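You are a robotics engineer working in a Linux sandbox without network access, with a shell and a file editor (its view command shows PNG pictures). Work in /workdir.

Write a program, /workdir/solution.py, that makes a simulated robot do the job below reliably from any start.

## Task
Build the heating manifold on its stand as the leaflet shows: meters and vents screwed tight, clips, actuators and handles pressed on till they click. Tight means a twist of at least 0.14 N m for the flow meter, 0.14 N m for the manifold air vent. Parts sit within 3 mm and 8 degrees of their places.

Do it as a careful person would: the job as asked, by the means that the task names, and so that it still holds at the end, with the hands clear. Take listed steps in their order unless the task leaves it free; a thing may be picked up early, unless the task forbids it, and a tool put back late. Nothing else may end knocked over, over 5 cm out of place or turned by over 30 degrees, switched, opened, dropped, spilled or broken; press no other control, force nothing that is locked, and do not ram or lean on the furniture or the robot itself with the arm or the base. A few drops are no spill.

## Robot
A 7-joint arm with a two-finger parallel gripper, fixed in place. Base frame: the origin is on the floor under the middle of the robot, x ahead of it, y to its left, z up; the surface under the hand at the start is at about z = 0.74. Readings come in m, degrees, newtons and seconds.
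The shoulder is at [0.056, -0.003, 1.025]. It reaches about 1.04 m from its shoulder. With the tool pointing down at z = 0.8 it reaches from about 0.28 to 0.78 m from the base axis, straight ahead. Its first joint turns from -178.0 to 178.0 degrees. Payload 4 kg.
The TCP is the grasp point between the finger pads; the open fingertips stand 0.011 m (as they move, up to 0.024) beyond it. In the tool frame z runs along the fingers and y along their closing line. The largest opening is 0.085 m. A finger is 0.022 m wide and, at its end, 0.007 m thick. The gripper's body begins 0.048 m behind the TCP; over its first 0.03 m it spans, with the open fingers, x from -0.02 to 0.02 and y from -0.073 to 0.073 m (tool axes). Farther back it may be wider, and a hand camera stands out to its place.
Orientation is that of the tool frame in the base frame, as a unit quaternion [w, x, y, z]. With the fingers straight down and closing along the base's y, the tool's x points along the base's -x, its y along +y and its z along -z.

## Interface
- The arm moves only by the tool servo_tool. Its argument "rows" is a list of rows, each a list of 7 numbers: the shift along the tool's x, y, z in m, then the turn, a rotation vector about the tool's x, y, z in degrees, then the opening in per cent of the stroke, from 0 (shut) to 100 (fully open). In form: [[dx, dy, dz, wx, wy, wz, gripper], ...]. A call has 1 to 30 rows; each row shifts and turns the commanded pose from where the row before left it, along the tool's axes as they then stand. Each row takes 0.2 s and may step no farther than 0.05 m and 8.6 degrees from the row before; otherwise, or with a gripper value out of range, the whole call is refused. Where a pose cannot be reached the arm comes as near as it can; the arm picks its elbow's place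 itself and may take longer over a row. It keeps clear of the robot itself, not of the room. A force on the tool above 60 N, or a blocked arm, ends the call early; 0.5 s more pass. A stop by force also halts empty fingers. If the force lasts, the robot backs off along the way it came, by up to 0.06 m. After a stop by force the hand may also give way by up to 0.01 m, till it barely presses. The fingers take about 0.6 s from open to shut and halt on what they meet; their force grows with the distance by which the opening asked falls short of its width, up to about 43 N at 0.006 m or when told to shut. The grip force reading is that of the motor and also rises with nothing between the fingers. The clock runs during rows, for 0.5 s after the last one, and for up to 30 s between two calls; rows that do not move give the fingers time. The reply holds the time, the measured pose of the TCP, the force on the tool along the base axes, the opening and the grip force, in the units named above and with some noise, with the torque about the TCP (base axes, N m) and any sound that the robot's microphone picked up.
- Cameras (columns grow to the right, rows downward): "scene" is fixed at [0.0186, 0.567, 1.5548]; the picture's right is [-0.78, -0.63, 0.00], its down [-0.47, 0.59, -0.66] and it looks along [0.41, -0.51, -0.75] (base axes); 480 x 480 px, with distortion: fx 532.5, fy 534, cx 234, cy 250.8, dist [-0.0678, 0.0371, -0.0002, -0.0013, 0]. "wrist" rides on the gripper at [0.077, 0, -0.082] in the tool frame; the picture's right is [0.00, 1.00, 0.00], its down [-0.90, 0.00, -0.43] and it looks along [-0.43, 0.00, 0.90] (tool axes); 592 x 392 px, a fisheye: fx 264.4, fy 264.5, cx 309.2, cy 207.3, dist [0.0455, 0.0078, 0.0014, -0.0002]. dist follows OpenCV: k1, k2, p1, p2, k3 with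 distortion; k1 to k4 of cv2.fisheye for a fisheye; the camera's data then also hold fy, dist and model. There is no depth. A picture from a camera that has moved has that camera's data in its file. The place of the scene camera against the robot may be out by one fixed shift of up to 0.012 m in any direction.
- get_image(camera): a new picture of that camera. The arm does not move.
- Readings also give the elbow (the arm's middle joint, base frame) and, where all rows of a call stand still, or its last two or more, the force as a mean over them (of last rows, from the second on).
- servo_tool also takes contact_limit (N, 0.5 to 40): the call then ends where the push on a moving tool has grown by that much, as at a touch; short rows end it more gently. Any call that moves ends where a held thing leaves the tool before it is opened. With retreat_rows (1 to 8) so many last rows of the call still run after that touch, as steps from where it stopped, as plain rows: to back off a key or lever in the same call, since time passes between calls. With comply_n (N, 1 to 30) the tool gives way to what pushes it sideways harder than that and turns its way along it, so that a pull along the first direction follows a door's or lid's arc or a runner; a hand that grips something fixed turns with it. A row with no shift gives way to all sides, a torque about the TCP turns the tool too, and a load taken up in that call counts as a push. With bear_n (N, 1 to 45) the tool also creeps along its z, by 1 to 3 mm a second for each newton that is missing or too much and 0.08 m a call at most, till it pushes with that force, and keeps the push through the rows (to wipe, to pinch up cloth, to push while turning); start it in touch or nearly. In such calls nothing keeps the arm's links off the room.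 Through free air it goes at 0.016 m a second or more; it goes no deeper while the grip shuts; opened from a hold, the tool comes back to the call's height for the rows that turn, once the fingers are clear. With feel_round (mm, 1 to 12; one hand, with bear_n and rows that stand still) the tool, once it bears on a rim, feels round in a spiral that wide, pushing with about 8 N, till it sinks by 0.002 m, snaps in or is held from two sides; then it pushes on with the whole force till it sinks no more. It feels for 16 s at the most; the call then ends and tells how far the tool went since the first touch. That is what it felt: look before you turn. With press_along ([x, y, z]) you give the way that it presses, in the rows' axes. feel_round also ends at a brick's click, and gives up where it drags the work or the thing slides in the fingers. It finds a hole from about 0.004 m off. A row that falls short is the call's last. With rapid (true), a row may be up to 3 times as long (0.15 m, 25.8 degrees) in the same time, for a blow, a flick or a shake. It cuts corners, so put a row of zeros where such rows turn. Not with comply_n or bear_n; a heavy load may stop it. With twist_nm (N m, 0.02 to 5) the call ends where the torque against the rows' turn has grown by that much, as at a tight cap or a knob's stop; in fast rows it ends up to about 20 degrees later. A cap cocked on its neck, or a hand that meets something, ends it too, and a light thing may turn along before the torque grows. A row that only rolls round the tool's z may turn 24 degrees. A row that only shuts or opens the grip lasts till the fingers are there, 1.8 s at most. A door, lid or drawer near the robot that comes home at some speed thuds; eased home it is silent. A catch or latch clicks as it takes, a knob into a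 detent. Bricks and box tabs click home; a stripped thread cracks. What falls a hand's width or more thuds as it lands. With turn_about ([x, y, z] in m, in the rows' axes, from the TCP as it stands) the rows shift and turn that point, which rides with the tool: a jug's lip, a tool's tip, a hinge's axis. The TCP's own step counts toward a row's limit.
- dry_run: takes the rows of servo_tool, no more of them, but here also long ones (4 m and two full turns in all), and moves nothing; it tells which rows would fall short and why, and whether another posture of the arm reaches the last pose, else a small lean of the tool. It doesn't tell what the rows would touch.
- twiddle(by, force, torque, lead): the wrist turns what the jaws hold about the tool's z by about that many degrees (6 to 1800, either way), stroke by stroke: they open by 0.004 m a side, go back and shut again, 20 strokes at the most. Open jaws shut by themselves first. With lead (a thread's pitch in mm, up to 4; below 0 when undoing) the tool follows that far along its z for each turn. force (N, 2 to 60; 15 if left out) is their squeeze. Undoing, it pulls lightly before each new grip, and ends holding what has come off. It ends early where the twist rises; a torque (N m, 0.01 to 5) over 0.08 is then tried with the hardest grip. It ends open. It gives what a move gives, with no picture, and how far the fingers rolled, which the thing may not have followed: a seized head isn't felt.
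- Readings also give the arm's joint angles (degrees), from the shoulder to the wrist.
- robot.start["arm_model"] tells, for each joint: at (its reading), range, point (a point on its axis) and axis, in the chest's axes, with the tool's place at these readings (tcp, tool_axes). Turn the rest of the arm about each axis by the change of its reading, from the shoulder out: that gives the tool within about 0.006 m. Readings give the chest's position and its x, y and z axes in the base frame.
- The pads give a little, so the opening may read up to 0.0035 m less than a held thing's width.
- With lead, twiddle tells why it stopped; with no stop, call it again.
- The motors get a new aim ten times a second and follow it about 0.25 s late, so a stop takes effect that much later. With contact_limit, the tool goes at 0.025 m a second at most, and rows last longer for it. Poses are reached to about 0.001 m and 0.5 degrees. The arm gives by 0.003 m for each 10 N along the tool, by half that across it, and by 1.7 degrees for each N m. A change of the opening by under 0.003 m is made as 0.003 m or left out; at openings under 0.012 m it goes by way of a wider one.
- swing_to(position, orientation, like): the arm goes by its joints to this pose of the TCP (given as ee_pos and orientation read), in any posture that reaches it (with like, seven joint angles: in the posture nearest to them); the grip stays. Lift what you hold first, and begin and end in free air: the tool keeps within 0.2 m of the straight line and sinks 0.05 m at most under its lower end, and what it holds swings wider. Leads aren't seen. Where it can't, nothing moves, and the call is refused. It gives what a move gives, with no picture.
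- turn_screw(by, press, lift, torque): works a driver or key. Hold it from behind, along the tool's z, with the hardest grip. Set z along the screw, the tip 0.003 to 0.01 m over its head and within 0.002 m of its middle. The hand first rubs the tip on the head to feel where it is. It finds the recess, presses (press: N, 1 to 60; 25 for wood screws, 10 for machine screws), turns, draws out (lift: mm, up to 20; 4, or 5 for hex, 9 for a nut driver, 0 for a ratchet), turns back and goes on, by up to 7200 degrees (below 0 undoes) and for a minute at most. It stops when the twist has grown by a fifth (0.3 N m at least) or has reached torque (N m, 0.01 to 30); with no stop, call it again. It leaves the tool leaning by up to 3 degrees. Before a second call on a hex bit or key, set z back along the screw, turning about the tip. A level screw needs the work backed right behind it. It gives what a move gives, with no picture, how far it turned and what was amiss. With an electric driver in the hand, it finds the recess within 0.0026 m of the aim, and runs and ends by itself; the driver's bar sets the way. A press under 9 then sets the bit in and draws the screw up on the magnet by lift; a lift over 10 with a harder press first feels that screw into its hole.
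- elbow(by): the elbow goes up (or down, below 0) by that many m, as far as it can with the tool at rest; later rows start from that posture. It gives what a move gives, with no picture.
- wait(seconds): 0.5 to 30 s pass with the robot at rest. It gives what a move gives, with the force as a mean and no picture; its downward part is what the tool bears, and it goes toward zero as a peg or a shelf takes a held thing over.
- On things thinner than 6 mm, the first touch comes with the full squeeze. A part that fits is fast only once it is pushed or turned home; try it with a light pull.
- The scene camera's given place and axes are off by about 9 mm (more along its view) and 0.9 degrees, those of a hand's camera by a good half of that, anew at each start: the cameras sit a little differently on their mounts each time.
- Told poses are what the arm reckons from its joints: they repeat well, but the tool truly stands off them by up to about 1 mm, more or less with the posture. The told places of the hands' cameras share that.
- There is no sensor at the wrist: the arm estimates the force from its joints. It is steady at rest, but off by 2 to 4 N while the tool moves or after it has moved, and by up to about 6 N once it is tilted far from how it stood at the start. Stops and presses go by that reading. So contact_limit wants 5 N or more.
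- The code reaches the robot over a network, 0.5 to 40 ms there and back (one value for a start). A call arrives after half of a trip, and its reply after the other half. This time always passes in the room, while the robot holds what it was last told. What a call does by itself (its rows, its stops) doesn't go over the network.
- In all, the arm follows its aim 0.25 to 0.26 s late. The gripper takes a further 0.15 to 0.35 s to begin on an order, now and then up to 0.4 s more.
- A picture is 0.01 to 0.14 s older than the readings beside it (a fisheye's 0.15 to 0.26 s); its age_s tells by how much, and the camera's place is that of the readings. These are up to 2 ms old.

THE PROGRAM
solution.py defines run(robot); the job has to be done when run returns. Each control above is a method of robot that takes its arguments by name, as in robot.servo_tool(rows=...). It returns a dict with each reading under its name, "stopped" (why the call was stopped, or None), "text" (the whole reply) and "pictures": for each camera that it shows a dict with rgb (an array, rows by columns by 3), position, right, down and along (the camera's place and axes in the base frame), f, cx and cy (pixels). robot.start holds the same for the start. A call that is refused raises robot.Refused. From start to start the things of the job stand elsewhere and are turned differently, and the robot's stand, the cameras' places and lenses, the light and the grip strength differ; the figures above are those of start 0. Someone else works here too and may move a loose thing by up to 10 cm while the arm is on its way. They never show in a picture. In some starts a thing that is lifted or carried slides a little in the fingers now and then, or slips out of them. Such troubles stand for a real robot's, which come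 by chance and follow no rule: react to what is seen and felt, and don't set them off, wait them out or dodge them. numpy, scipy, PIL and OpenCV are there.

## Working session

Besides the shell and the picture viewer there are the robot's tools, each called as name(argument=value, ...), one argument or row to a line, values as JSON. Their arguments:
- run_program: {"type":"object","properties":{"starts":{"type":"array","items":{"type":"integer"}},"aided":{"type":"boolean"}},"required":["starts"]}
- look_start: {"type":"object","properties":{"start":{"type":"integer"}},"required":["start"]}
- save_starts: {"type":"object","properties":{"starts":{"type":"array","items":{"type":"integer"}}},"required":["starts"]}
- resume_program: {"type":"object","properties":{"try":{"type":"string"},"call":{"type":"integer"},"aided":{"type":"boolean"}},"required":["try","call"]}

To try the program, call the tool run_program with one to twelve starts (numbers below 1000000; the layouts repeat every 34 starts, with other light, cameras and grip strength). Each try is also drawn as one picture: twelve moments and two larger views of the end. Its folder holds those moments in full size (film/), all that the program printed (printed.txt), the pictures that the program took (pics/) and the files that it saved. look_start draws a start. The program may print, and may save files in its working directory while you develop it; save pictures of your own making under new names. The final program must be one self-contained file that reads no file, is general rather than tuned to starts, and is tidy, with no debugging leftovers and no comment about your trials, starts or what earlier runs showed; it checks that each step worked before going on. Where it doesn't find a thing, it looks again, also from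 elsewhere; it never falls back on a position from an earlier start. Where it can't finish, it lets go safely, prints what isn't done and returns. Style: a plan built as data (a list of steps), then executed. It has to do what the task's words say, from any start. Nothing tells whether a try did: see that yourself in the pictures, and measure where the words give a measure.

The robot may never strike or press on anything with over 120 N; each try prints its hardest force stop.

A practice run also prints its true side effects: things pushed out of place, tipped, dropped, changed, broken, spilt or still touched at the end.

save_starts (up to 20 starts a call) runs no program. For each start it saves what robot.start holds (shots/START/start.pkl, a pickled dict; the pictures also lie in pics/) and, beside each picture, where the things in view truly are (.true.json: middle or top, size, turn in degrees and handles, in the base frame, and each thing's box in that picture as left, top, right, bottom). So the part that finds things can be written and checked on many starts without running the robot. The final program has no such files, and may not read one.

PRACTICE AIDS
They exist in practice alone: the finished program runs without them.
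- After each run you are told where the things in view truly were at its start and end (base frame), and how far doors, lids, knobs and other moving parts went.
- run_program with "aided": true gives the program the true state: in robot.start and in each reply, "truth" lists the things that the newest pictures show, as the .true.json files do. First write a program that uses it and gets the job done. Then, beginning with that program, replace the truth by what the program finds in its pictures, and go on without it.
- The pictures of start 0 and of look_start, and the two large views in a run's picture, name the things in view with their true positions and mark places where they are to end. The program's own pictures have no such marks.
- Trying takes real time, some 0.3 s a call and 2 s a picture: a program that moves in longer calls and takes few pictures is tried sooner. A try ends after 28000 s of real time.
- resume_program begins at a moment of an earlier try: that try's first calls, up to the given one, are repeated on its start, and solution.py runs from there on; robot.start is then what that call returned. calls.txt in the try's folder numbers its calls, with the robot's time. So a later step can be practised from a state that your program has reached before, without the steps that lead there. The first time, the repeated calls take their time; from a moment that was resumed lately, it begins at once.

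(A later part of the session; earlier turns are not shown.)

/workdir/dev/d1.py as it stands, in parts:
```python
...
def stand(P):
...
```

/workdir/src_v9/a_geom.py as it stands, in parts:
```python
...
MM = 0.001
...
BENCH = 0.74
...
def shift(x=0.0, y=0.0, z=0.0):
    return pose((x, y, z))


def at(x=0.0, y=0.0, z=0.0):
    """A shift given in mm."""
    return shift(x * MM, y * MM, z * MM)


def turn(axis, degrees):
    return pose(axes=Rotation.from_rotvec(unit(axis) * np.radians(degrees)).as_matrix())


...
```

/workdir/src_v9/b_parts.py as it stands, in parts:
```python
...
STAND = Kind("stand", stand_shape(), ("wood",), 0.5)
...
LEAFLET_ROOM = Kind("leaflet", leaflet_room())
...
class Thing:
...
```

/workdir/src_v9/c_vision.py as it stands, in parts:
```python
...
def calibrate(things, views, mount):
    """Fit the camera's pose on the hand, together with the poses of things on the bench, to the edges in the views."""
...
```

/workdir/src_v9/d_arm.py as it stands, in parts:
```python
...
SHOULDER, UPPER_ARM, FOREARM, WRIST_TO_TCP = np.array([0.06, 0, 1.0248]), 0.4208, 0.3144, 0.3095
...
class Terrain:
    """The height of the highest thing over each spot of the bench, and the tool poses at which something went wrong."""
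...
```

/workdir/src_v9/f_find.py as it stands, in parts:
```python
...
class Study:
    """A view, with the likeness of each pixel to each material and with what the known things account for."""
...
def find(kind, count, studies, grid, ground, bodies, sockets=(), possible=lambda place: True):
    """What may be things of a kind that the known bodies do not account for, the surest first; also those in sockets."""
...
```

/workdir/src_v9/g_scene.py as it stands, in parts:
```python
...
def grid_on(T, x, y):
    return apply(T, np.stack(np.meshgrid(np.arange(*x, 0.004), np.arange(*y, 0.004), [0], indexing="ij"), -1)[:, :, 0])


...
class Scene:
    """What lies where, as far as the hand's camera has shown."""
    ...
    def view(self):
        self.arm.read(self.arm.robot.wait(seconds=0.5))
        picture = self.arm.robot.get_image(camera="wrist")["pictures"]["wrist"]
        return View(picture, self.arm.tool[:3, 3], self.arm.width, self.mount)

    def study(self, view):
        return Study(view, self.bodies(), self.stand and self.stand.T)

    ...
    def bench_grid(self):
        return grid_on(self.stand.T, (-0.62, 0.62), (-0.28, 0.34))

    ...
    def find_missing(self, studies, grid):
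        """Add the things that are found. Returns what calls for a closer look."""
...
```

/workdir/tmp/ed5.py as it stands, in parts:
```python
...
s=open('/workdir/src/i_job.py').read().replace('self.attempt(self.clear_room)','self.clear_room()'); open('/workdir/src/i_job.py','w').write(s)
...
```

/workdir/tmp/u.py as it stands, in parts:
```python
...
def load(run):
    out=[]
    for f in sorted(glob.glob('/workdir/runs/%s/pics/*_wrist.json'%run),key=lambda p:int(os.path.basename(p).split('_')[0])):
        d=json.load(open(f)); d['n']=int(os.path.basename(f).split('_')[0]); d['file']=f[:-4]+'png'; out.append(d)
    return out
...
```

View /workdir/runs/048_start173/film.png

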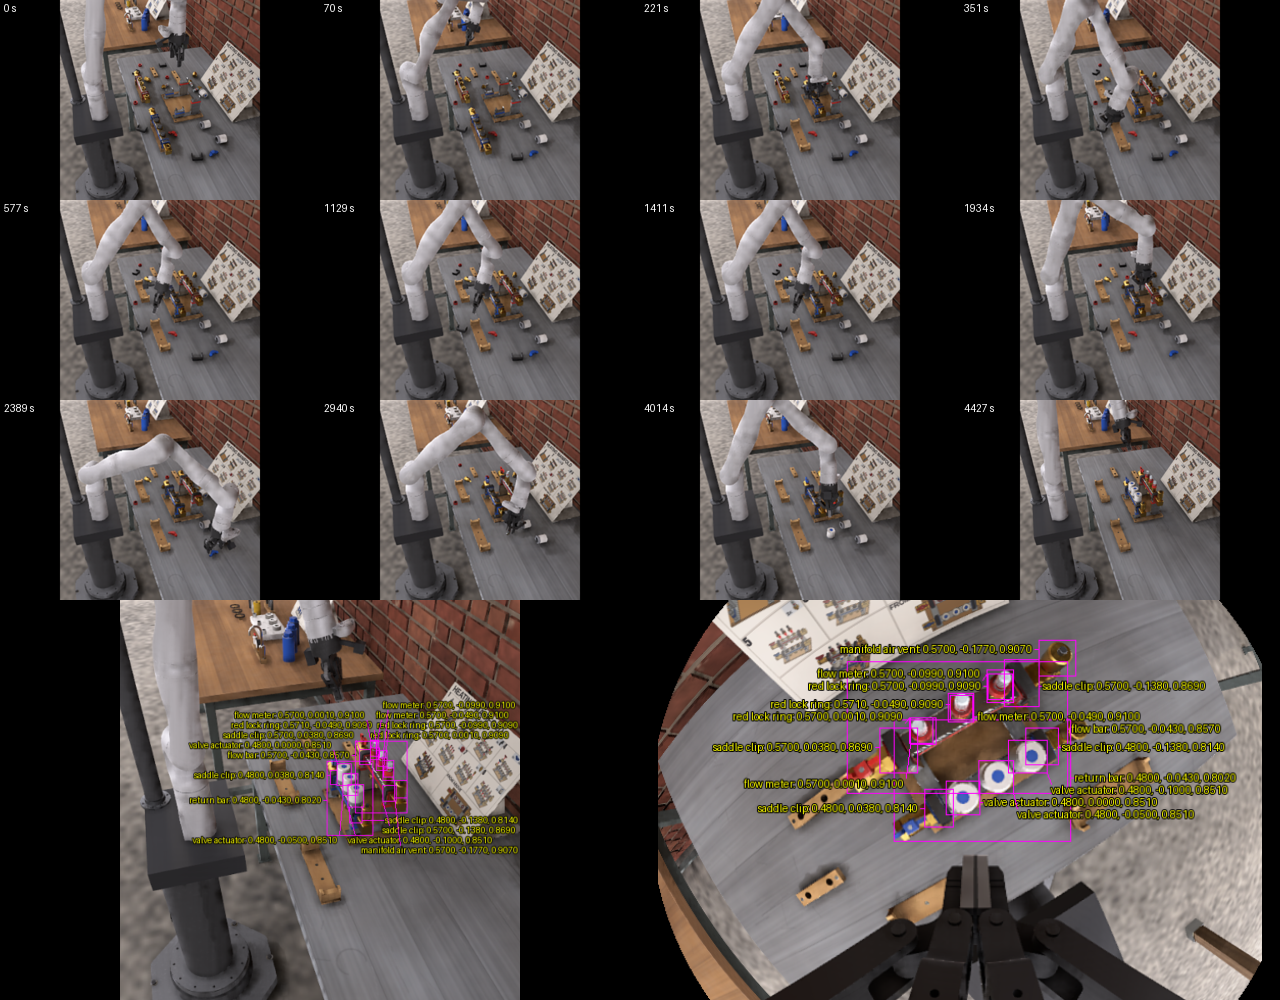

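```bash
cd /workdir && ./py -m tmp.v 048_start173 411 414 417 420 944 947 992 995 1006; cat src/g_scene.py; cat tmp/u.py tmp/x.py
```

```text
# ---------------------------------------------------------------- keeping track of the bench

SIGHT = unit((-0.2, 0, 1))
UNSURVEYED = Shape([box("vague", (0, 1200), 1000, (0, 130))]), shift(z=BENCH)
BEYOND_BENCH = Shape([box("vague", 750, (390, 500), (0, 900))] + [box("vague", (x, 1.1 * x), (-200, 500), (0, 900)) for x in (-700, 700)])


def grid_on(T, x, y):
    return apply(T, np.stack(np.meshgrid(np.arange(*x, 0.004), np.arange(*y, 0.004), [0], indexing="ij"), -1)[:, :, 0])


def viewpoints(place, distance, terrain, joints, earlier, rolls):
    """Tool poses and joint angles for a clear look at a place, unlike the earlier views (also in roll), the best first."""
    tools = pose(place) @ ATTITUDES @ pose(-SIGHT * distance - CAMERA[:3, 3])
    q, cost = postures(tools)
    cost = cost + np.abs(q - joints).sum(-1) / 250
    q, cost = q[np.arange(len(q)), cost.argmin(1)], cost.min(1)
    back = -tools[:, :3, :3] @ SIGHT
    line = place + Z * 0.01 + back[:, None] * np.linspace(0.04, distance, 40)[:, None]
    cost += 6 * (1 - back[:, 2]) + sum(2 * (line[..., 2] < terrain.under(line, margin)).any(1) for margin in (2, 14))
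    for view in earlier:
        to = view.eye - place
        cost += 4 * np.exp((back @ unit(to) - 1) / 0.1) * (np.linalg.norm(to) < distance * 1.4)
        cost += rolls * np.exp((tools[:, :3, 0] @ view.tool[:3, 0] - 1) / 0.4)
    k = np.argsort(cost)[:np.isfinite(cost).sum()]
    fingers, body = hand_points(0, 0)
    if len(k):
        k = k[(terrain.gap(tools[k], np.vstack([fingers[::12], body[::5]]), 24) > 0.025) & terrain.arm_clear(q[k])]
    return zip(tools[k[:3]], q[k[:3]])


class Scene:
    """What lies where, as far as the hand's camera has shown."""

    def __init__(self, arm):
        self.arm, self.mount, self.stand = arm, CAMERA, None
        self.things, self.unknown, self.terrains = [], [UNSURVEYED], {}
        self.mishaps = []                   # tool poses at which something went wrong
        self.misses, self.phantoms = [], []
        self.enough = {}                    # how sure a find must be, for kinds that have been hard to find

    def all(self, kind):
        return [thing for thing in self.things if thing.kind is kind]

    def missing(self):
        return [kind for kind in (*BARS.values(), *FITTINGS, *SMALL_PARTS) if len(self.all(kind)) < kind.count]

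    def bodies(self, *without):
        return [thing.body for thing in self.things if thing not in without]

    def terrain(self, *without):
        bodies = self.bodies(*without) + self.unknown
        key = tuple((shape, T.tobytes()) for shape, T in bodies)
        if key not in self.terrains:
            self.terrains = {**dict(list(self.terrains.items())[-2:]), key: Terrain(bodies, self.mishaps)}
        return self.terrains[key]

    def forget(self, thing):
        self.things = [other for other in self.things if other is not thing]

    def missed(self, thing):
        """The fingers have closed on nothing. The second time at one place, what shows there is taken for a phantom."""
        if any(overlap(thing, other) for other in self.misses):
            self.forget(thing)
            self.phantoms.append(thing)
        self.misses.append(Thing(thing.kind, thing.T))

    def view(self):
        self.arm.read(self.arm.robot.wait(seconds=0.5))
        picture = self.arm.robot.get_image(camera="wrist")["pictures"]["wrist"]
        return View(picture, self.arm.tool[:3, 3], self.arm.width, self.mount)

    def study(self, view):
        return Study(view, self.bodies(), self.stand and self.stand.T)

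    def look_at(self, place, distance, earlier=(), rolls=0):
        """Take the empty hand to where it sees a place well. Returns a list of one view, or of none."""
        if self.arm.opening:
            self.arm.jaws(0)
        terrain = self.terrain()
        for farther in (1, 1.25, 1.55):
            for tool, joints in viewpoints(place, distance * farther, terrain, self.arm.joints, earlier, rolls):
                with contextlib.suppress(Setback):
                    self.arm.travel(terrain, tool, joints)
                    return [self.view()]
        return []

    def look_round(self, place, distance, count, earlier=(), rolls=0):
        views = []
        for _ in range(count):
            views += self.look_at(place, distance, [*earlier, *views], rolls)
        return views

    def find_stand(self):
        """Sweep the bench for the stand. Returns the views taken."""
        views, grid = [], grid_on(shift(z=BENCH), (0.1, 0.76), (-0.66, 0.66))
        for reach, azimuths in ((0.46, (0, -24, -48, 24, 48)), (0.58, (72, 36, 0, -36, -72)), (0.4, (-84, -12, 12, 84))):
            for azimuth in azimuths:
                views += self.look_at(apply(turn(Z, azimuth), (reach, 0, BENCH)) + SHOULDER * X, 0.37)
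            studies = [Study(view, []) for view in views]
            found = find(STAND, 3, studies, grid, Terrain([]), [])
            log('STAND', [round(f.sure, 2) for f in found])  # DBG
            for thing in [thing for thing in found if thing.sure > GONE and np.linalg.norm((thing.centre - SHOULDER)[:2]) < 0.75][:2]:
                if close := self.prove_stand(thing, studies):
                    return views + close
        raise Setback("the stand is not found")

    def prove_stand(self, found, studies):
        """Learn from close views of the stand how the camera sits on the hand. Returns them, or none if it is not the stand."""
        T = found.T if found.T[:3, 1] @ (found.centre - SHOULDER) > 0 else found.T @ turn(Z, 180)
        self.stand = Thing(STAND, T, loose=False)
        self.things = [self.stand, Thing(LEAFLET_ROOM, T @ at(10, 180), loose=False)]
        near = [study.view for study in clearest(studies, STAND.shape, self.stand.centre, 3)]
        self.mount, _ = calibrate([self.stand], near, self.mount)
        close = self.look_round(self.stand.centre, 0.25, 6, rolls=3)
        self.mount, support = calibrate([self.stand], near + close, self.mount)
        log('CALIB', round(support, 2), np.round((self.mount - CAMERA)[:3, 3] / MM, 1), np.round(self.stand.T[:3, 3] / MM, 1), round(heading(self.stand.T[:3, 0]), 2))  # DBG
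        if support < 0.3:
            self.mount, self.stand, self.things, close = CAMERA, None, [], []
        for study in studies:
            study.view.set_mount(self.mount)
        return close

    def bench_grid(self):
        return grid_on(self.stand.T, (-0.62, 0.62), (-0.28, 0.34))

    def over_bench(self, place):
        x, y, _ = apply(inverse(self.stand.T), place)
        return abs(x) < 0.66 and -0.29 < y < 0.4

    def sweep(self):
        """Views of the whole bench."""
        views = []
        for y, xs in ((-0.17, (-0.44, -0.22, 0, 0.22, 0.44)), (0.12, (0.44, 0.22, 0, -0.22, -0.44))):
            for x in xs:
                views += self.look_at(apply(self.stand.T, (x, y, 0)), 0.31)
        return views

    def survey(self):
        """Find the stand, the leaflet and all that lies about."""
        studies, (room,) = [self.study(view) for view in self.find_stand() + self.sweep()], self.all(LEAFLET_ROOM)
        found = find(LEAFLET, 1, studies, self.bench_grid(), Terrain([]), self.bodies(room))
        log('LEAF', [(round(f.sure, 2), np.round((inverse(self.stand.T) @ f.T)[:2, 3] / MM)) for f in found])  # DBG
        if found and found[0].sure > SURE:
            room.T = found[0].T
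        self.take_stock(studies, self.bench_grid(), 3)

    def find_missing(self, studies, grid):
        """Add the things that are found. Returns what calls for a closer look."""
        doubts = []
        for kind in self.missing():
            count = kind.count - len(self.all(kind))
            beneath = [thing.body for thing in self.things if kind.grips and (
                thing.kind in (STAND, *FITTINGS) or not thing.loose and grid[0, 0, 2] > BENCH + 0.03)]
            sockets = [thing.T @ place for thing in self.things for place in SOCKETS.get((kind, thing.kind), ())]
            found = find(kind, count, studies, grid, Terrain(beneath), self.bodies(), sockets, self.over_bench)
            taken = self.phantoms + [thing for thing in self.things if thing.kind is kind or thing.kind.grips and thing.loose]
            found = [thing for thing in found if self.over_bench(thing.centre) and not any(overlap(thing, other) for other in taken)]
            good = [thing for thing in found[:count] if thing.sure > self.enough.get(kind, SURE)]
            self.things += good
            doubts += [thing for thing in good if thing.sure < PLAIN and kind.grips]
            doubts += [thing for thing in found[len(good):count + 1] if thing.sure > (0.08 if len(good) < count else SURE)]
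            log('  FIND', kind.name, count, [(round(f.sure, 2), *np.int32(np.round(f.centre / MM)).tolist()) for f in found[:count + 1]])  # DBG
        return doubts

    def take_stock(self, studies, grid, rounds):
        """Find what is missing, with closer looks at what is in doubt."""
        for left in range(rounds, 0, -1):
            doubts = self.find_missing(studies, grid)
            self.unknown = [(BEYOND_BENCH, self.stand.T)]
            if not doubts or left == 1:
                return
            for thing in sorted(doubts, key=lambda thing: heading(thing.centre - SHOULDER)):
                distance = 0.17 + thing.kind.shape.radius
                studies = studies + [self.study(view) for view in self.look_at(thing.centre, distance, [s.view for s in studies])]
            for thing in doubts:
                self.forget(thing)

    def rejudged(self, thing, studies, afresh=False):
        """The thing as the studies show it. With afresh, a pose that they leave in doubt is also searched for anew."""
        bodies = self.bodies(thing)
        studies = [study.expecting(bodies) for study in studies]
        now = either_way(thing.kind, thing.T, studies, bodies)
        if afresh and GONE < now.sure < (1 if thing.kind in SMALL_PARTS else PLAIN) and thing.on_bench:
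            ground = Terrain([other.body for other in self.things if other.kind in (STAND, *FITTINGS)])
            T = search(thing.kind, np.r_[thing.centre[:2], BENCH], studies, ground)
            return max(now, either_way(thing.kind, T, studies, bodies), key=lambda found: found.sure - 0.1 * (found is not now))
        return now

    def recheck(self, studies, place, wanted=None):
        """Refit the loose things round a place, and forget those that are gone. Returns whether all are still there."""
        count = len(self.things)
        near = [thing for thing in self.things if thing.loose and np.linalg.norm(thing.centre - place) < 0.13 + thing.kind.shape.radius]
        for thing in sorted(near, key=lambda thing: -thing.kind.shape.radius):
            now = self.rejudged(thing, studies, thing is wanted)
            keep('recheck', thing.kind.name, now.T, now.sure, now.seen, thing is wanted, self.mount)  # DBG
            log('  recheck', thing.kind.name, '*' * (thing is wanted), round(now.sure, 2), round(now.seen, 2), np.round((now.centre - thing.centre) / MM, 1))  # DBG
            if now.sure < 0.75 * self.enough.get(thing.kind, SURE) if thing is wanted else now.sure < GONE and now.seen > 0.7 * len(studies):
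                self.forget(thing)
            elif thing is wanted or now.sure > PLAIN and now.seen > 1.4:
                thing.T = now.T
        return len(self.things) == count

    def examine(self, place, wanted=None, size=0.03):
        """Look at a place from two sides, and bring the knowledge of it up to date."""
        studies = [self.study(view) for view in self.look_round(place, 0.16 + size, 2)]
        complete = self.recheck(studies, place, wanted)
        grid = grid_on(shift(*place[:2], BENCH), (-0.2, 0.2), (-0.2, 0.2))
        self.take_stock(studies, grid, 1 if complete and wanted else 3)

    def search_bench(self):
        """Look over the whole bench anew for what is missing or has been moved."""
        studies = [self.study(view) for view in self.sweep()]
        for thing in [thing for thing in self.things if thing.loose]:
            if self.rejudged(thing, studies).sure < SURE:
                self.forget(thing)
        self.take_stock(studies, self.bench_grid(), 3)

    def search_manifold(self, kind, seats):
        """Look for a part that may have fallen onto one of its seats, onto the stand's board or onto a bar."""
        views, count = [], len(self.all(kind))
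        for x in (-0.08, 0.08):
            views += self.look_round(apply(self.stand.T, (x, 0, 0.05)), 0.24, 3, views)
        studies = [self.study(view) for view in views]
        seated = max((self.rejudged(seat, studies) for seat in seats if seat.kind is kind), key=lambda thing: thing.sure, default=None)
        log('  seated?', kind.name, seated and round(seated.sure, 2))  # DBG
        if seated and seated.sure > SURE and not any(overlap(seated, thing) for thing in self.phantoms + self.all(kind)):
            self.things.append(seated)
        bars = [thing for thing in self.things if thing.kind in BARS.values() and not thing.loose]
        for grid in [grid_on(self.stand.T, (-0.3, 0.3), (-0.28, 0.25))] + [
                grid_on(bar.T @ at(z=20), (-0.18, 0.17), (-0.04, 0.04)) for bar in bars]:
            if len(self.all(kind)) == count:
                self.take_stock(studies, grid, 3)

    def search_for(self, kind, place, seats):
        """Look for a part that has fallen at a place, in ever wider rounds."""
        count = len(self.all(kind))
        searches = [lambda: self.examine(place, size=0.1), lambda: self.search_manifold(kind, seats), self.search_bench]
        for i in (1, 0, 2) if np.linalg.norm((place - self.stand.centre)[:2]) < 0.2 else (0, 2, 1):
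            if len(self.all(kind)) == count:
                searches[i]()
        log('  searched', kind.name, [np.round(apply(inverse(self.stand.T), t.centre) / MM).tolist() + [round(angle(t.T[:3, 2], Z))] for t in self.all(kind)[count:]])  # DBG

    def measure_manifold(self):
        """Fit the stand, the bars and the camera's place on the hand together, on close views from all round. Returns these."""
        parts, views = [thing for thing in self.things if not thing.loose and thing.kind in (STAND, *BARS.values())], []
        for x in (-0.09, 0.09):
            views += self.look_round(apply(self.stand.T, (x, 0, 0.11)), 0.18, 3, views, rolls=3)
        before = [thing.T for thing in parts]  # DBG
        self.mount, support = calibrate(parts, views, self.mount)
        log('CALIB', round(support, 2), np.round((self.mount - CAMERA)[:3, 3] / MM, 1), [(np.round((inverse(b) @ t.T)[:3, 3] / MM, 1), round(heading((inverse(b) @ t.T)[:3, 0]), 2)) for b, t in zip(before, parts)])  # DBG
        return views

    def refitted(self, base, view, load):
        """The pose of what a load is about to be set on, as it shows from the hand's present posture."""
        bodies = self.bodies(base) + [(load.thing.kind.shape, view.tool @ load.H)]
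        T, support = fit(*base.body, [view], (0.5, 0.5, 0, 0, 0, 0.1), hiding(bodies), (5, 3))
        log('  refit', base.kind.name, round(support, 2), np.round((T - base.T)[:3, 3] / MM, 1), round(heading((inverse(base.T) @ T)[:3, 0]), 2))  # DBG
        return T if support > 0.25 else base.T
import sys,glob,json,re,os
sys.path.insert(0,'/workdir')
from dev.lib import *
from PIL import Image, ImageDraw
def load(run):
    out=[]
    for f in sorted(glob.glob('/workdir/runs/%s/pics/*_wrist.json'%run),key=lambda p:int(os.path.basename(p).split('_')[0])):
        d=json.load(open(f)); d['n']=int(os.path.basename(f).split('_')[0]); d['file']=f[:-4]+'png'; out.append(d)
    return out
def view(d,mount=CAMERA):
    d=dict(d); d['rgb']=np.array(Image.open(d['file']).convert('RGB'))
    axes=np.array([d['right'],d['down'],d['along']]).T@CAMERA[:3,:3].T
    return View(d,np.array(d['position'])-axes@CAMERA[:3,3],0,mount)
if __name__=='__main__':
    for run in ('045_start136','045_start143'):
        D=load(run); print(run,len(D),[d['n'] for d in D[-12:]])
        print([(d['n'],np.int32(np.array(d['position'])*1000).tolist()) for d in D[-22:]])
from tmp.u import *
import dev.lib as L
L.log=lambda *a:None
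KINDS=[STAND,LEAFLET_ROOM,*BARS.values(),*FITTINGS,*SMALL_PARTS]
def kind_of(name,radius=None): return min([k for k in KINDS if k.name==name],key=lambda k:abs(k.shape.radius-(radius or 0)))
UD=pickle.load(open('/workdir/tmp/ud.pkl','rb'))
def scene(run):
    m,things=UD[run]; sc=Scene(None); sc.mount=m
    sc.things=[Thing(kind_of(n,r),T,loose=False) for n,r,T in things]; sc.stand=sc.things[0]
    sc.forget(sc.all(ACTUATOR)[0])
    sc.missing=lambda:[k for k in [ACTUATOR] if len(sc.all(k))<3]
    return sc
CASES=[('045_start136',(.380,-.457),[(2170,2204),(2234,2268),(2360,2394),(2494,2530),(2641,2675)],[(2683,2686),(2690,2693),(2693,2696)]),
       ('045_start143',(.426,.346),[(1900,1935),(1972,2006),(2033,2067),(2095,2129),(2153,2187)],[(1937,1940),(2190,2193),(2196,2199)])]
if __name__=='__main__':
  for run,p,sweeps,close in CASES:
    sc=scene(run); D=load(run); p=np.r_[p,BENCH]
    for lo,hi in close+sweeps:
        S=[sc.study(view(d,sc.mount)).expecting(sc.bodies()) for d in D if lo<=d['n']<=hi]
        grid=sc.bench_grid() if len(S)>3 else grid_on(shift(*p),(-.2,.2),(-.2,.2))
        places=[int(np.linalg.norm(q-p)/MM) for q in itertools.islice(likely_places(ACTUATOR,S,grid),11)]
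        near=clearest(S,ACTUATOR.shape,p,3)
        T=search(ACTUATOR,p,near,Terrain([])); a=either_way(ACTUATOR,T,S,sc.bodies())
        b=either_way(ACTUATOR,ACTUATOR.resting(UPSIDE_DOWN,p),S,sc.bodies())
        (c,),(seen,)=evidence(ACTUATOR.shape,b.T[None],near); e=edge_evidence(ACTUATOR.shape,b.T[None],near)[0]
        print(run[-3:],lo,len(S),'places',places,'search',round(a.sure,2),round(a.T[2,2],1),np.round((a.centre-p)/MM),'true',round(b.sure,2),np.round((b.centre-p)/MM),'col %.2f edge %.2f seen %.2f'%(c/(seen+.25),e/(seen+.25),seen))
```

View /workdir/tmp/m.png

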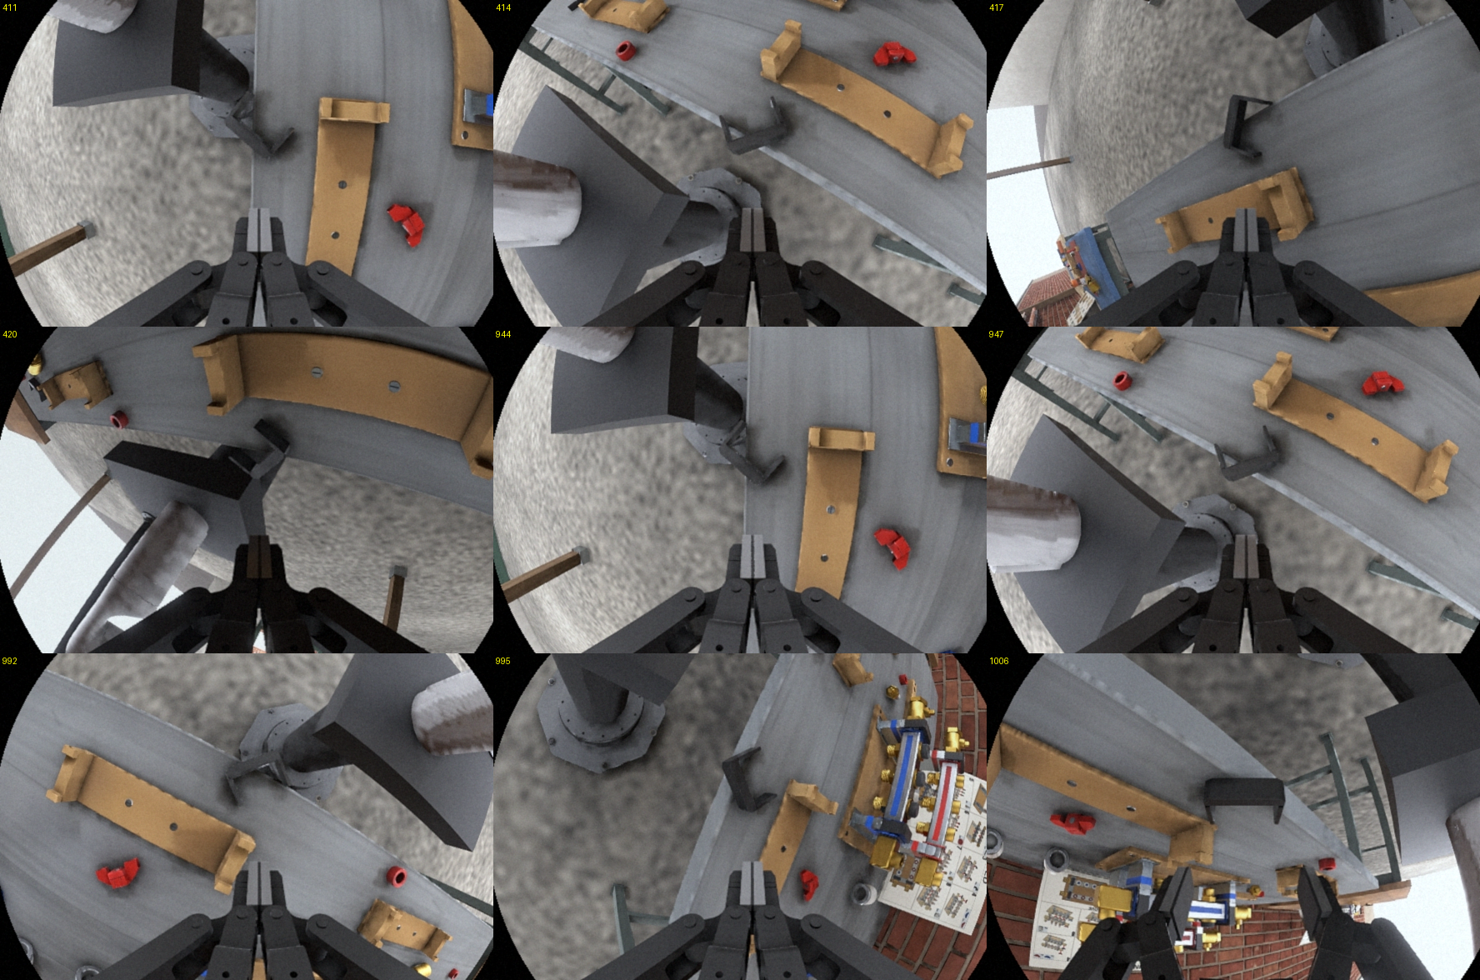

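```bash
cd /workdir && grep -l "ud.pkl" tmp/*.py dev/*.py; cat src/f_find.py; ./py -m tmp.v2 048_start173 0 400
```

```text
tmp/w.py
tmp/x.py


# ---------------------------------------------------------------- finding things by their colours

GONE, SURE, PLAIN = 0.2, 0.42, 0.7


def tones(rgb, bare):
    """Chroma and log lightness of each pixel against the bench around it; a mask tells where the bench may be bare."""
    small = cv2.resize(rgb, None, fx=0.25, fy=0.25, interpolation=cv2.INTER_AREA)
    light = np.log(small.mean(-1) + 6)
    bare = bare[2::4, 2::4]
    plain = bare if bare.sum() > 200 else small.mean(-1) > 25
    grey = np.median(small[plain], 0)
    for limit in (0.06, 0.03):
        tint = np.linalg.norm(chroma(small * grey.mean() / grey), axis=-1)
        plain = plain & (tint <= max(limit, np.percentile(tint[plain], 20)))
        grey = np.median(small[plain], 0)
    v, u = (np.indices(light.shape) - np.reshape(light.shape, (2, 1, 1)) / 2) / len(light)
    terms, level = np.stack([u * 0 + 1, u, v, u * u, u * v, v * v], -1), np.log(grey.mean() + 6)
    for spread in (0.25, 0.2, 0.15):
        A = (terms * (plain * np.exp(-0.5 * ((light - level) / spread) ** 2))[..., None]).reshape(-1, 6).T
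        level = terms @ np.linalg.solve(A @ terms.reshape(-1, 6) + np.diag([1e-6] + [5] * 5), A @ light.ravel())
    for spread in (0.12, 0.1):
        weight = bare * (tint < 0.03) * np.exp(-0.5 * ((light - level) / spread) ** 2)
        total, mass = (cv2.GaussianBlur(a, (0, 0), 7) for a in (weight * (light - level), weight))
        level = level + total / (mass + 0.1)
    level = cv2.resize(np.float32(level), rgb.shape[1::-1])
    rgb = cv2.GaussianBlur(rgb, (0, 0), 0.6)
    balanced, glare = rgb * (grey.mean() / grey), 0.25 * ramp(rgb.mean(-1), 205, 250)
    balanced += ramp(rgb, 232, 250) * (balanced.max(-1, keepdims=True) - balanced)
    return chroma(balanced * (110 / np.exp(level))[..., None]), np.log(balanced.mean(-1) + 6) - level + glare


def likenesses(colour, light):
    """Each pixel's number in a palette, and the log likelihood of each entry of the palette for each material.

    Vague is as good as the best material, the floor nearly as good as the best dull one."""
    steps = np.array([0.003, 0.003, 0.05])
    cells = np.round(np.dstack([colour, light]) / steps).reshape(-1, 3)
    _, first, numbers = np.unique(cells @ (1e6, 1e3, 1), return_index=True, return_inverse=True)
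    palette, found = cells[first] * steps, []
    for a, b, lightness, *spread in MATERIAL_LOOKS[:VAGUE]:
        along, off = unit((a, b)) if abs(a) > 0.1 else unit((1, 0.5)), palette - (a, b, lightness)
        d2 = ((np.c_[off[:, :2] @ along, off[:, :2] @ (-along[1], along[0]), off[:, 2]] / spread) ** 2).sum(1)
        found.append(np.log((1 + d2 / 5) ** -4 / np.prod(spread) + 8))
    found[0] = np.logaddexp(found[0], found[MATERIAL_INDEX["shade"]] - 1)
    found += [np.max(found, 0), np.max(found[:MATERIAL_INDEX["brass"]], 0) - 1]
    return numbers.astype(np.min_scalar_type(len(palette))), np.float32(found)


def grain(colour, light):
    """How plainly an edge runs through each pixel, as a complex number whose angle is twice that of the edge."""
    layers = np.float32(np.dstack([light, colour * 3]))
    slope = (cv2.Sobel(layers, -1, 0, 1) - 1j * cv2.Sobel(layers, -1, 1, 0)) / 8
    doubled = (slope ** 2).sum(-1) / ((np.abs(slope) ** 2).sum(-1) + 0.06 ** 2)
    doubled = np.dstack([doubled.real, doubled.imag])
    return np.int8(60 * (cv2.GaussianBlur(doubled, (0, 0), 0.6) + cv2.GaussianBlur(doubled, (0, 0), 2.5))).reshape(-1, 2)


class Study:
    """A view, with the likeness of each pixel to each material and with what the known things account for."""

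    def __init__(self, view, bodies, stand=None):
        rows, columns = view.rgb.shape[:2]
        pixels = np.stack(np.meshgrid(np.arange(0.5, columns, 2), np.arange(0.5, rows, 2)), -1).reshape(-1, 2)
        self.view, self.rays, self.usable = view, np.float32(view.rays(pixels)), view.shows(pixels)
        self.layers, self.reach = {}, None
        self.bench = np.float32(BENCH - view.eye[2]) / self.rays[:, 2].clip(None, -0.2)
        self.on_bench = self.rays[:, 2] < -0.2
        if stand is not None:
            self.on_bench &= BENCH_TOP.outside(apply(inverse(stand), view.eye + self.rays * self.bench[:, None])) < 0
        looks = tones(np.float32(view.rgb), self.picture(self.usable & (self.render(bodies)[1] == 0)))
        (self.entry, self.likeness), self.grain = likenesses(*looks), grain(*looks)

    def picture(self, values):
        """A picture of full size from one value per ray."""
        return values.reshape(len(self.view.rgb) // 2, -1).repeat(2, 0).repeat(2, 1)

    def render(self, bodies):
        """The depth and the material that the bodies, the hand and the bench give to each ray."""
        depth, material = self.bench.copy(), np.where(self.on_bench, 0, FLOOR)
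        for shape, T in hiding(bodies)(self.view):
            if (shape, T.tobytes()) not in self.layers:
                d, m, _, which = first_hits(self.view, self.rays, [(shape, T)])
                k = np.nonzero(which == 0)[0]
                self.layers[shape, T.tobytes()] = np.int32(k), np.float32(d[k]), np.uint8(m[k])
            k, d, m = self.layers[shape, T.tobytes()]
            nearer = d < depth[k]
            depth[k[nearer]], material[k[nearer]] = d[nearer], m[nearer]
        return depth, material

    def expecting(self, bodies):
        """This study, with the bodies as the known things."""
        depth, material = self.render(bodies)
        reach = (depth + 6 * MM) ** 2 * self.usable
        if not np.array_equal(reach, self.reach):
            self.reach, self.known = reach, np.zeros(len(self.entry), np.float32)
            for m in np.unique(material):
                there = cv2.dilate(self.picture(np.uint8(material == m)), np.ones((3, 3))).ravel()
                np.maximum(self.known, self.likeness[m].take(self.entry) * there, out=self.known)
        return self

    def locate(self, points):
        """The pixel of each point, exactly and by its number, and whether nothing known hides the point."""
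        (rows, columns, _), pixels, to = self.view.rgb.shape, self.view.project(points), points - np.float32(self.view.eye)
        x, y = (np.int32(pixels[..., k] + 0.5).clip(0, size - 1) for k, size in enumerate((columns, rows)))
        return pixels, y * columns + x, np.einsum("...k,...k", to, to) < self.reach.take(y // 2 * (columns // 2) + x // 2)

    def like(self, material, numbers):
        return self.likeness.take(np.int32(material) * self.likeness.shape[1] + self.entry.take(numbers))

    def grain_at(self, numbers):
        return (self.grain.take(numbers, 0) / np.float32(60)).view(np.complex64)[..., 0]

    def gain(self, points, material):
        """How much better than the known things a material at each point accounts for its pixel, and if it shows."""
        _, numbers, shown = self.locate(points)
        return (self.like(material, numbers) - self.known.take(numbers)).clip(-3, 3) * shown, shown

    def edges_along(self, points, directions):
        pixels, numbers, shown = self.locate(points)
        way = (self.view.project(points + directions * MM) - pixels) @ [1, 1j]
        return (self.grain_at(numbers) * way.conj() ** 2).real / (np.abs(way) ** 2 + 0.02) * shown

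    def clarity(self, points):
        """How well points are seen from here: 1 at an easy distance and angle, falling to 0."""
        to = self.view.eye - points
        distance = np.linalg.norm(to, axis=-1)
        return np.minimum(0.35 / distance, 1) ** 2 * ramp(to[..., 2] / distance, 0.25, 0.6) * self.locate(points)[2]


def evidence(shape, poses, studies):
    """For each pose, the gain summed over all that shows of the shape, and the share of the shape that shows."""
    points, normals, material = shape.facets
    R = np.float32(poses[:, :3, :3])
    placed = points @ R.swapaxes(1, 2) + np.float32(poses[:, None, :3, 3])
    total, seen = np.zeros(len(poses)), np.zeros(len(poses))
    for study in studies:
        toward = np.float32(unit(study.view.eye - placed.mean(1)))
        facing = np.maximum(np.einsum("nk,nkj->nj", toward, R) @ normals.T, 0)
        gain, shown = study.gain(placed, material)
        total, seen = total + (gain * facing).sum(1), seen + (shown * facing).sum(1)
    return total, seen


def edge_evidence(shape, poses, studies):
    """For each pose, how well the pictures' edges run along those of the shape."""
    points, directions, sides, sharp = shape.ridges
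    R, origins, total = np.float32(poses[:, :3, :3]), np.float32(poses[:, :3, 3]), 0
    for study in studies:
        toward = np.einsum("nk,nkj->nj", np.float32(study.view.eye) - origins, R) - np.float32(shape.centre)
        one, other = toward @ sides[:, 0].T > 0, toward @ sides[:, 1].T > 0
        drawn = (one != other) + np.float32(0.4) * (one & other & sharp)
        n, k = np.nonzero(drawn)
        turned = [np.einsum("nij,nj->ni", R[n], a[k]) for a in (points, directions)]
        total = total + np.bincount(n, study.edges_along(turned[0] + origins[n], turned[1]) * drawn[n, k], len(R)) / drawn.sum(1).mean()
    return total


def clearest(studies, shape, centre, most):
    probes = centre + np.array([(0, 0, 1), (1, 0, 0.5), (-1, 0, 0.5), (0, 1, 0.5), (0, -1, 0.5)]) * min(shape.radius, 0.1) * [0.6, 0.6, 0.3]
    clarity = np.array([study.clarity(probes).mean() for study in studies])
    return [studies[i] for i in np.argsort(-clarity)[:most] if clarity[i] > 0.2 * clarity.max()]


def peaks(heat, grid, least, apart):
    """The points of a grid at which the heat is greatest, in its order."""
    while heat.max() > least:
        place = grid[np.unravel_index(heat.argmax(), heat.shape)]
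        yield place
        heat[np.linalg.norm(grid - place, axis=-1) < apart] = 0


def upturned_actuators(studies, grid):
    """Points of a grid over which the two rims of an actuator's collar show; it is as grey as the bench."""
    collars, total, mass = np.float32(grid + Z * 50 * MM), 0, 0.3
    for study in studies:
        clarity, rims = study.clarity(collars), []
        clear = clarity > 0.1
        for spin, radius in itertools.product(range(0, 360, 30), (12.8 * MM, 20 * MM)):
            out, along = np.float32(turn(Z, spin)[:3, :2].T)
            rims.append(study.edges_along(collars[clear] + out * radius, along))
        mass = mass + clarity * clear
        clarity[clear] *= np.mean(rims, 0)
        total = total + clarity * clear
    return itertools.islice(peaks(total / mass, grid, 0.4, 0.03), ACTUATOR.count)


def likely_places(kind, studies, grid):
    """Points of a grid on the bench at which the kind's colours show and are not accounted for, the likeliest first."""
    if kind is ACTUATOR:
        yield from upturned_actuators(studies, grid)
    shape = kind.shape
    points = np.float32(grid + Z * apply(kind.resting(kind.rests[0], (0, 0, 0)), shape.facets[0])[:, 2].mean())
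    materials, total, mass = [MATERIAL_INDEX[name] for name in kind.colours], 0, 0.3
    for study in studies:
        clarity, numbers = study.clarity(points)[..., None], study.locate(points)[1][..., None]
        own = study.like(materials, numbers)
        plain = ramp(own - study.like(VAGUE, numbers), -1.5, -0.5) * ramp(own - study.known.take(numbers), 0.3, 2)
        total, mass = total + clarity * plain * (0.1 + np.abs(study.grain_at(numbers))), mass + clarity
    cell = np.linalg.norm(grid[0, 1] - grid[0, 0])
    heat = np.atleast_3d(cv2.GaussianBlur(np.float32(total / mass), (0, 0), shape.radius / 2.5 / cell)).prod(-1) ** (1 / len(materials))
    yield from peaks(heat, grid, 0.004, min(shape.radius * 1.2, 0.07))


def dropped(shape, poses, ground):
    """The poses, let down or lifted till the shape rests on the ground."""
    points = shape.skin(max(6, round(shape.radius / 8 / MM))) @ poses[:, :3, :3].swapaxes(1, 2) + poses[:, None, :3, 3]
    poses = poses.copy()
    poses[:, 2, 3] -= (points[..., 2] - ground.under(points)).min(1)
    return poses


def search(kind, place, studies, ground):
    """The pose near a place that best fits the colours and edges in the pictures."""
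    rng, shape = np.random.default_rng(0), kind.shape
    extent = np.maximum(np.ptp(shape.corners, axis=0) / 2, max(0.015, shape.radius / 4))

    def shaken(poses, count, way, yaw, tilt):
        poses = poses.repeat(count, 0)
        keep = (np.arange(len(poses)) % count > 0)[:, None]
        R = Rotation.from_rotvec(keep * rng.normal(0, (tilt, tilt, yaw), (len(poses), 3)), degrees=True).as_matrix()
        centres = np.einsum("nij,nj->ni", poses[:, :3, :3], shape.centre + keep * rng.normal(0, way * extent, (len(poses), 3)))
        centres += poses[:, :3, 3]
        poses[:, :3, :3] = R @ poses[:, :3, :3]
        poses[:, :3, 3] = centres - poses[:, :3, :3] @ shape.centre
        return dropped(shape, poses, ground)

    starts = np.array([kind.resting(rest, place, yaw) for rest in kind.rests for yaw in range(0, 360, 15)])
    samples, spread, edge_weight = (4000, 0.6, 10) if kind is CLIP else (2000, 0.45, 3)     # a clip is thin, and like a shadow
    count = samples // len(starts)
    poses = shaken(starts, count, spread, 5, 0)
    for keep, scale in ((24, 1), (16, 0.7), (10, 0.5), (6, 0.3), (3, 0.15), (1, 0)):
        score = (evidence(shape, poses, studies)[0] + edge_weight * edge_evidence(shape, poses, studies)).reshape(-1, count)
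        best = np.argsort(-score.max(1))[:keep]
        poses, count = poses[best * count + score[best].argmax(1)], 400 // keep
        if scale:
            poses = shaken(poses, count, 0.22 * scale, 8 * scale, 4 * scale * bool(kind.grips))
    return poses[0]


def hiding(bodies):
    """What may hide a thing in a view: the given bodies and the hand."""
    return lambda view: [*bodies, *((shape, view.tool) for shape in hand_in_view(round(view.width / MM)))]


def respun(kind, T, like):
    """The same pose of a round part, but named so that it is not spun against another."""
    return T @ turn(Z, heading(T[:3, :3].T @ like[:3, 0])) if kind.spins > 2 else T


def judged(kind, T, studies):
    """A thing in that pose, with how well colours and edges bear it out (about 1 if they do) and how much of it shows."""
    (colours,), (seen,) = evidence(kind.shape, T[None], studies)
    colours, edges = colours / (seen + 0.25), np.max(edge_evidence(kind.shape, T[None], studies), initial=0) / (seen + 0.25)
    if "black" in kind.colours:             # black in the light looks like a shadow, but for its sharp edges
        colours, edges = colours + 1.5, min(edges, 0.85) ** 3
    if kind in (METER, VENT) and T[2, 2] > 0.98:            # upright, they turn their sides from the light
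        colours += 0.7
    if kind is ACTUATOR:                    # white in the shade looks like the bench, and so does the grey collar
        upturned = ramp(seen, 1, 1.4) * (T[2, 2] < -0.98)
        colours += (0.8 * ramp(seen, 0.6, 0.95) + 1.4 * upturned) * ramp(edges, 0.15, 0.5)
    return Thing(kind, T, float(max(colours, 0) * edges / kind.plain), float(seen))


def at_rest(kind, T):
    """The nearest pose in which a thing rests on the bare bench, and how far off that is (about 1: as far as a fit errs)."""
    T = levelled(kind, T)
    rest = min(kind.rests, key=lambda rest: angle(T[2, :3], rest[2, :3]))
    lift = apply(T, kind.shape.corners)[:, 2].min() - BENCH
    level = kind.resting(rest, np.r_[apply(T, kind.shape.centre)[:2], BENCH], heading(T[:3, :3] @ rest[0, :3]))
    return level, max(lift / (2.5 * MM), angle(T[2, :3], rest[2, :3]) / (3 if kind is METER else 5))


def refined(kind, T, studies, bodies):
    """The thing near a pose, fitted to the edges in the clearest of the studies."""
    near = clearest(studies, kind.shape, apply(T, kind.shape.centre), 5)
    views, others, level, off, support = [study.view for study in near], hiding(bodies), T, 0, 0
    if kind.grips and len(near) > 1:
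        free, support = fit(kind.shape, T, views, (3, 3, 1.5, 2, 2, 5), others)
        T = respun(kind, free, T)
        level, off = at_rest(kind, T) if kind in SMALL_PARTS else (T, np.inf)
    if near and off < 3:
        steps = (4, 8) if kind is CLIP else (4,) if len(near) == 1 and kind in SMALL_PARTS else ()
        offsets = [0 * X] + [way * step * MM for way in (X, -X, Y, -Y) for step in steps]
        fits = [fit(kind.shape, pose(offset) @ level, views, (3, 3, 0, 0, 0, 5), others, (6, 3) if level is T else (5, 3))
                for offset in offsets]
        best = max(fits, key=lambda result: result[1] + 0.03 * (result is fits[0]))
        if off < 1 or best[1] > 0.9 * support:
            T = respun(kind, best[0], level)
    return judged(kind, T, near)


def either_way(kind, T, studies, bodies):
    """As refined; but a bar looks much the same end for end, in the other colour and, when lying, on its other side."""
    thing = refined(kind, T, studies, bodies)
    near = clearest(studies, kind.shape, thing.centre, 5)
    if kind not in BARS.values() or len(near) < 2:
        return thing
    if kind is not max(BARS.values(), key=lambda bar: evidence(bar.shape, thing.T[None], near)[0][0]):
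        return Thing(kind, T, 0, thing.seen)
    if thing.T[2, 2] < 0.8:
        thing = max(thing, refined(kind, thing.T @ UPSIDE_DOWN, studies, bodies), key=lambda bar: bar.sure)
    return max(thing, refined(kind, thing.T @ turn(Z, 180), studies, bodies), key=lambda bar: fit(
        BAR_ENDS, bar.T, [study.view for study in near], (0.5,) * 6, hiding([*bodies, bar.body]), (3,))[1])


def find(kind, count, studies, grid, ground, bodies, sockets=(), possible=lambda place: True):
    """What may be things of a kind that the known bodies do not account for, the surest first; also those in sockets."""
    studies = [study.expecting(bodies) for study in studies]
    found = [refined(kind, T, studies, bodies) for T in sockets]
    places = filter(possible, likely_places(kind, studies, grid) if studies else ())
    for tried, place in enumerate(itertools.islice(places, count + 10)):
        good = [thing for thing in found if thing.sure > SURE]
        if len(good) >= count and tried > count + 1:
            break
        near = clearest(studies, kind.shape, place, 3)
        if near and not any(kind.shape.outside(apply(inverse(thing.T), place + Z * 0.01)) < 0.012 for thing in good):
            new = either_way(kind, search(kind, place, near, ground), studies, bodies)
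            if not any(new.sure <= thing.sure and overlap(new, thing) for thing in found):
                found = [thing for thing in found if not overlap(new, thing)] + [new]
    return sorted(found, key=lambda thing: -thing.sure)


def overlap(one, other):
    inside = other.kind.shape.outside(apply(inverse(other.T) @ one.T, one.kind.shape.facets[0])) < 2 * MM
    return inside.mean() > 0.2 or np.linalg.norm(one.centre - other.centre) < 0.012
[(4, 458, -36, 1102), (8, 409, -186, 1102), (11, 387, -296, 1105), (15, 481, 115, 1101), (18, 404, 279, 1102), (22, 525, -19, 1052), (25, 423, -100, 1026), (29, 626, -100, 1026), (32, 525, 135, 974), (36, 525, -231, 974), (42, 525, -152, 1031), (46, 394, 390, 1046), (49, 364, 238, 1041), (53, 400, -18, 1044), (56, 357, -306, 1047), (60, 356, -428, 1042), (64, 603, -459, 1044), (67, 630, -308, 1045), (71, 677, -94, 1043), (74, 647, 133, 1046), (78, 649, 353, 1047), (83, 305, -175, 944), (87, 208, -239, 930), (91, 299, -253, 1093), (94, 404, -110, 1061), (100, 336, -309, 930), (110, 335, -309, 881), (118, 482, -115, 955), (131, 368, 90, 1089), (135, 266, 276, 1056), (141, 336, 224, 930), (154, 337, 223, 880), (161, 572, 39, 1011), (178, 528, 75, 1025), (181, 558, -29, 1011), (185, 460, -14, 1006), (188, 527, -174, 1025), (191, 424, -194, 986), (196, 610, -121, 1007), (200, 303, -176, 934), (203, 210, -236, 921), (206, 310, -69, 913), (210, 379, -249, 890), (213, 302, -175, 934), (216, 211, -235, 921), (220, 310, -68, 913), (223, 379, -249, 891), (226, 303, -175, 934), (230, 211, -236, 921), (233, 310, -69, 913), (236, 379, -250, 891), (240, 303, -175, 934), (243, 210, -235, 920), (246, 310, -68, 913), (250, 504, -315, 907), (253, 372, -268, 885), (256, 303, -176, 934), (259, 210, -236, 921), (263, 310, -69, 914), (266, 379, -250, 890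), (269, 303, -176, 934), (272, 210, -236, 921), (276, 310, -68, 913), (279, 379, -250, 891), (282, 303, -176, 935), (285, 210, -236, 921), (289, 310, -68, 913), (292, 379, -249, 891), (295, 302, -175, 934), (298, 210, -236, 921), (302, 310, -68, 913), (305, 378, -250, 891), (308, 302, -176, 934), (311, 210, -235, 921), (315, 310, -68, 913), (318, 378, -250, 891), (321, 303, -175, 935), (324, 210, -235, 921), (328, 311, -69, 913), (331, 378, -250, 891), (334, 303, -176, 935), (337, 210, -235, 920), (341, 310, -68, 913), (344, 379, -249, 891), (347, 303, -176, 935), (350, 210, -235, 921), (353, 310, -68, 913), (357, 378, -249, 890), (360, 303, -176, 934), (363, 210, -236, 921), (366, 310, -68, 913), (369, 378, -249, 891), (373, 302, -176, 934), (376, 210, -236, 921), (379, 309, -68, 913), (382, 378, -249, 891), (385, 302, -176, 934), (388, 209, -235, 921), (392, 310, -69, 914), (395, 377, -250, 890), (398, 302, -176, 934)]
```

```bash
cd /workdir && cat tmp/w.py; cat > tmp/y.py <<'E'
from tmp.u import *
import dev.lib as L
run='048_start173'
D={d['n']:d for d in load(run)}
sc=Scene(None)
sc.stand=Thing(STAND,shift(.525,-.05,BENCH)@turn(Z,-90),loose=False)
V=[view(D[n]) for n in (22,25,29,32,36,42)]
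grid=grid_on(shift(z=BENCH),(0.1,0.76),(-0.66,0.66))
S=[Study(view(D[n]),[]) for n in (4,8,11,15,18)]
f=find(STAND,3,S,grid,Terrain([]),[])[0]
T=f.T if f.T[:3,1]@(f.centre-SHOULDER)>0 else f.T@turn(Z,180)
sc.stand=Thing(STAND,T,loose=False); sc.things=[sc.stand,Thing(LEAFLET_ROOM,T@at(10,180),loose=False)]
sc.mount,_=calibrate([sc.stand],[s.view for s in S[:3]],sc.mount)
sc.mount,sup=calibrate([sc.stand],[s.view for s in S[:3]]+V,sc.mount)
print(sup,np.round(sc.stand.T[:3,3]/MM,1))
S=[sc.study(view(D[n],sc.mount)) for n in (4,8,11,15,18,22,25,29,32,36,42,46,49,53,56,60,64,67,71,74,78,83,87)]
sc.find_missing(S,sc.bench_grid())
for t in sc.things: print(t.kind.name,round(t.sure,2),np.round(t.centre/MM))
pickle.dump((sc.mount,[(t.kind.name,t.kind.shape.radius,t.T) for t in sc.things]),open('tmp/y.pkl','wb'))
E
./py -m tmp.y
```

```text
from tmp.u import *
import dev.lib as L
out={}
for run,org,p in (('045_start136',(.525,-.05),(.39,-.45)),('045_start143',(.525,.05),(.365,.385))):
    D=load(run)[1:]
    V=[view(d) for d in D[:21]]
    stand=Thing(STAND,shift(*org,BENCH)@turn(Z,-90),loose=False)
    m,s=calibrate([stand],V[5:11],CAMERA); m,s=calibrate([stand],V[5:11],m); print(run,s,stand.T[:3,3])
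    for v in V: v.set_mount(m)
    sc=Scene(None); sc.mount=m; sc.stand=stand; sc.things=[stand,Thing(LEAFLET_ROOM,stand.T@at(10,180),loose=False)]
    sc.find_stand=lambda:V; sc.sweep=lambda:[]; sc.look_at=lambda *a:[]
    ts=sc.take_stock; sc.take_stock=lambda s,g,r: ts(s,g,1)
    sc.survey()
    fixed=[t for t in sc.things if not t.kind.grips]
    bars={c:stand.T@at(0,BAR_Y[c],BAR_Z[c]) for c in BARS}
    built=[(st.kind.name,st.kind.shape.radius,(stand.T if st.on is STAND else bars['red' if st.on is BARS['red'] else 'blue'])@st.place) for st in STEPS]
    out[run]=(m,[(t.kind.name,t.kind.shape.radius,t.T) for t in fixed]+built)
    print([t.kind.name for t in fixed])
pickle.dump(out,open('tmp/ud.pkl','wb'))
0.5333383116333357 [527.4 -49.5 739.9]
  FIND return bar 1 [(1.04, 338, -238, 781)]
  FIND flow bar 1 [(0.98, 337, 143, 783)]
  FIND holder 1 [(0.96, 597, 211, 748), (0.17, 467, 296, 748)]
  FIND cradle 2 [(2.51, 337, -246, 759), (1.76, 337, 136, 759), (0.0, 477, 369, 759)]
  FIND holder 1 [(0.88, 467, 326, 748)]
  FIND actuator 3 [(2.06, 622, -364, 760), (1.9, 588, -248, 760), (1.61, 691, 1, 760), (0.0, 667, 45, 767)]
  FIND air vent 2 [(1.09, 401, 245, 754), (1.02, 726, 215, 754), (0.04, 481, 141, 754)]
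  FIND flow meter 3 [(1.09, 678, 62, 751), (1.09, 662, 130, 751), (1.06, 491, 150, 751), (0.0, 600, 160, 772)]
  FIND blue handle 1 [(1.09, 549, -425, 748)]
  FIND red handle 1 [(1.21, 408, -252, 748), (0.09, 537, 245, 749)]
  FIND lock ring 3 [(1.42, 537, 244, 747), (1.13, 275, 43, 747), (1.11, 397, 446, 747)]
  FIND saddle clip 4 [(1.5, 468, -422, 748), (1.01, 555, 402, 748), (0.76, 350, 360, 748), (0.52, 261, -172, 748), (0.08, 374, 179, 762)]
stand 1 [527. -50. 805.]
leaflet 1 [821. -55. 878.]
return bar 1.04 [ 338. -238.  781.]
flow bar 0.98 [337. 143. 783.]
holder 0.96 [597. 211. 748.]
cradle 2.51 [ 337. -246.  759.]
cradle 1.76 [337. 136. 759.]
holder 0.88 [467. 326. 748.]
actuator 2.06 [ 622. -364.  760.]
actuator 1.9 [ 588. -248.  760.]
actuator 1.61 [691.   1. 760.]
air vent 1.09 [401. 245. 754.]
air vent 1.02 [726. 215. 754.]
flow meter 1.09 [678.  62. 751.]
flow meter 1.09 [662. 130. 751.]
flow meter 1.06 [491. 150. 751.]
blue handle 1.09 [ 549. -425.  748.]
red handle 1.21 [ 408. -252.  748.]
lock ring 1.42 [537. 244. 747.]
lock ring 1.13 [275.  43. 747.]
lock ring 1.11 [397. 446. 747.]
saddle clip 1.5 [ 468. -422.  748.]
saddle clip 1.01 [555. 402. 748.]
saddle clip 0.76 [350. 360. 748.]
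saddle clip 0.52 [ 261. -172.  748.]
```

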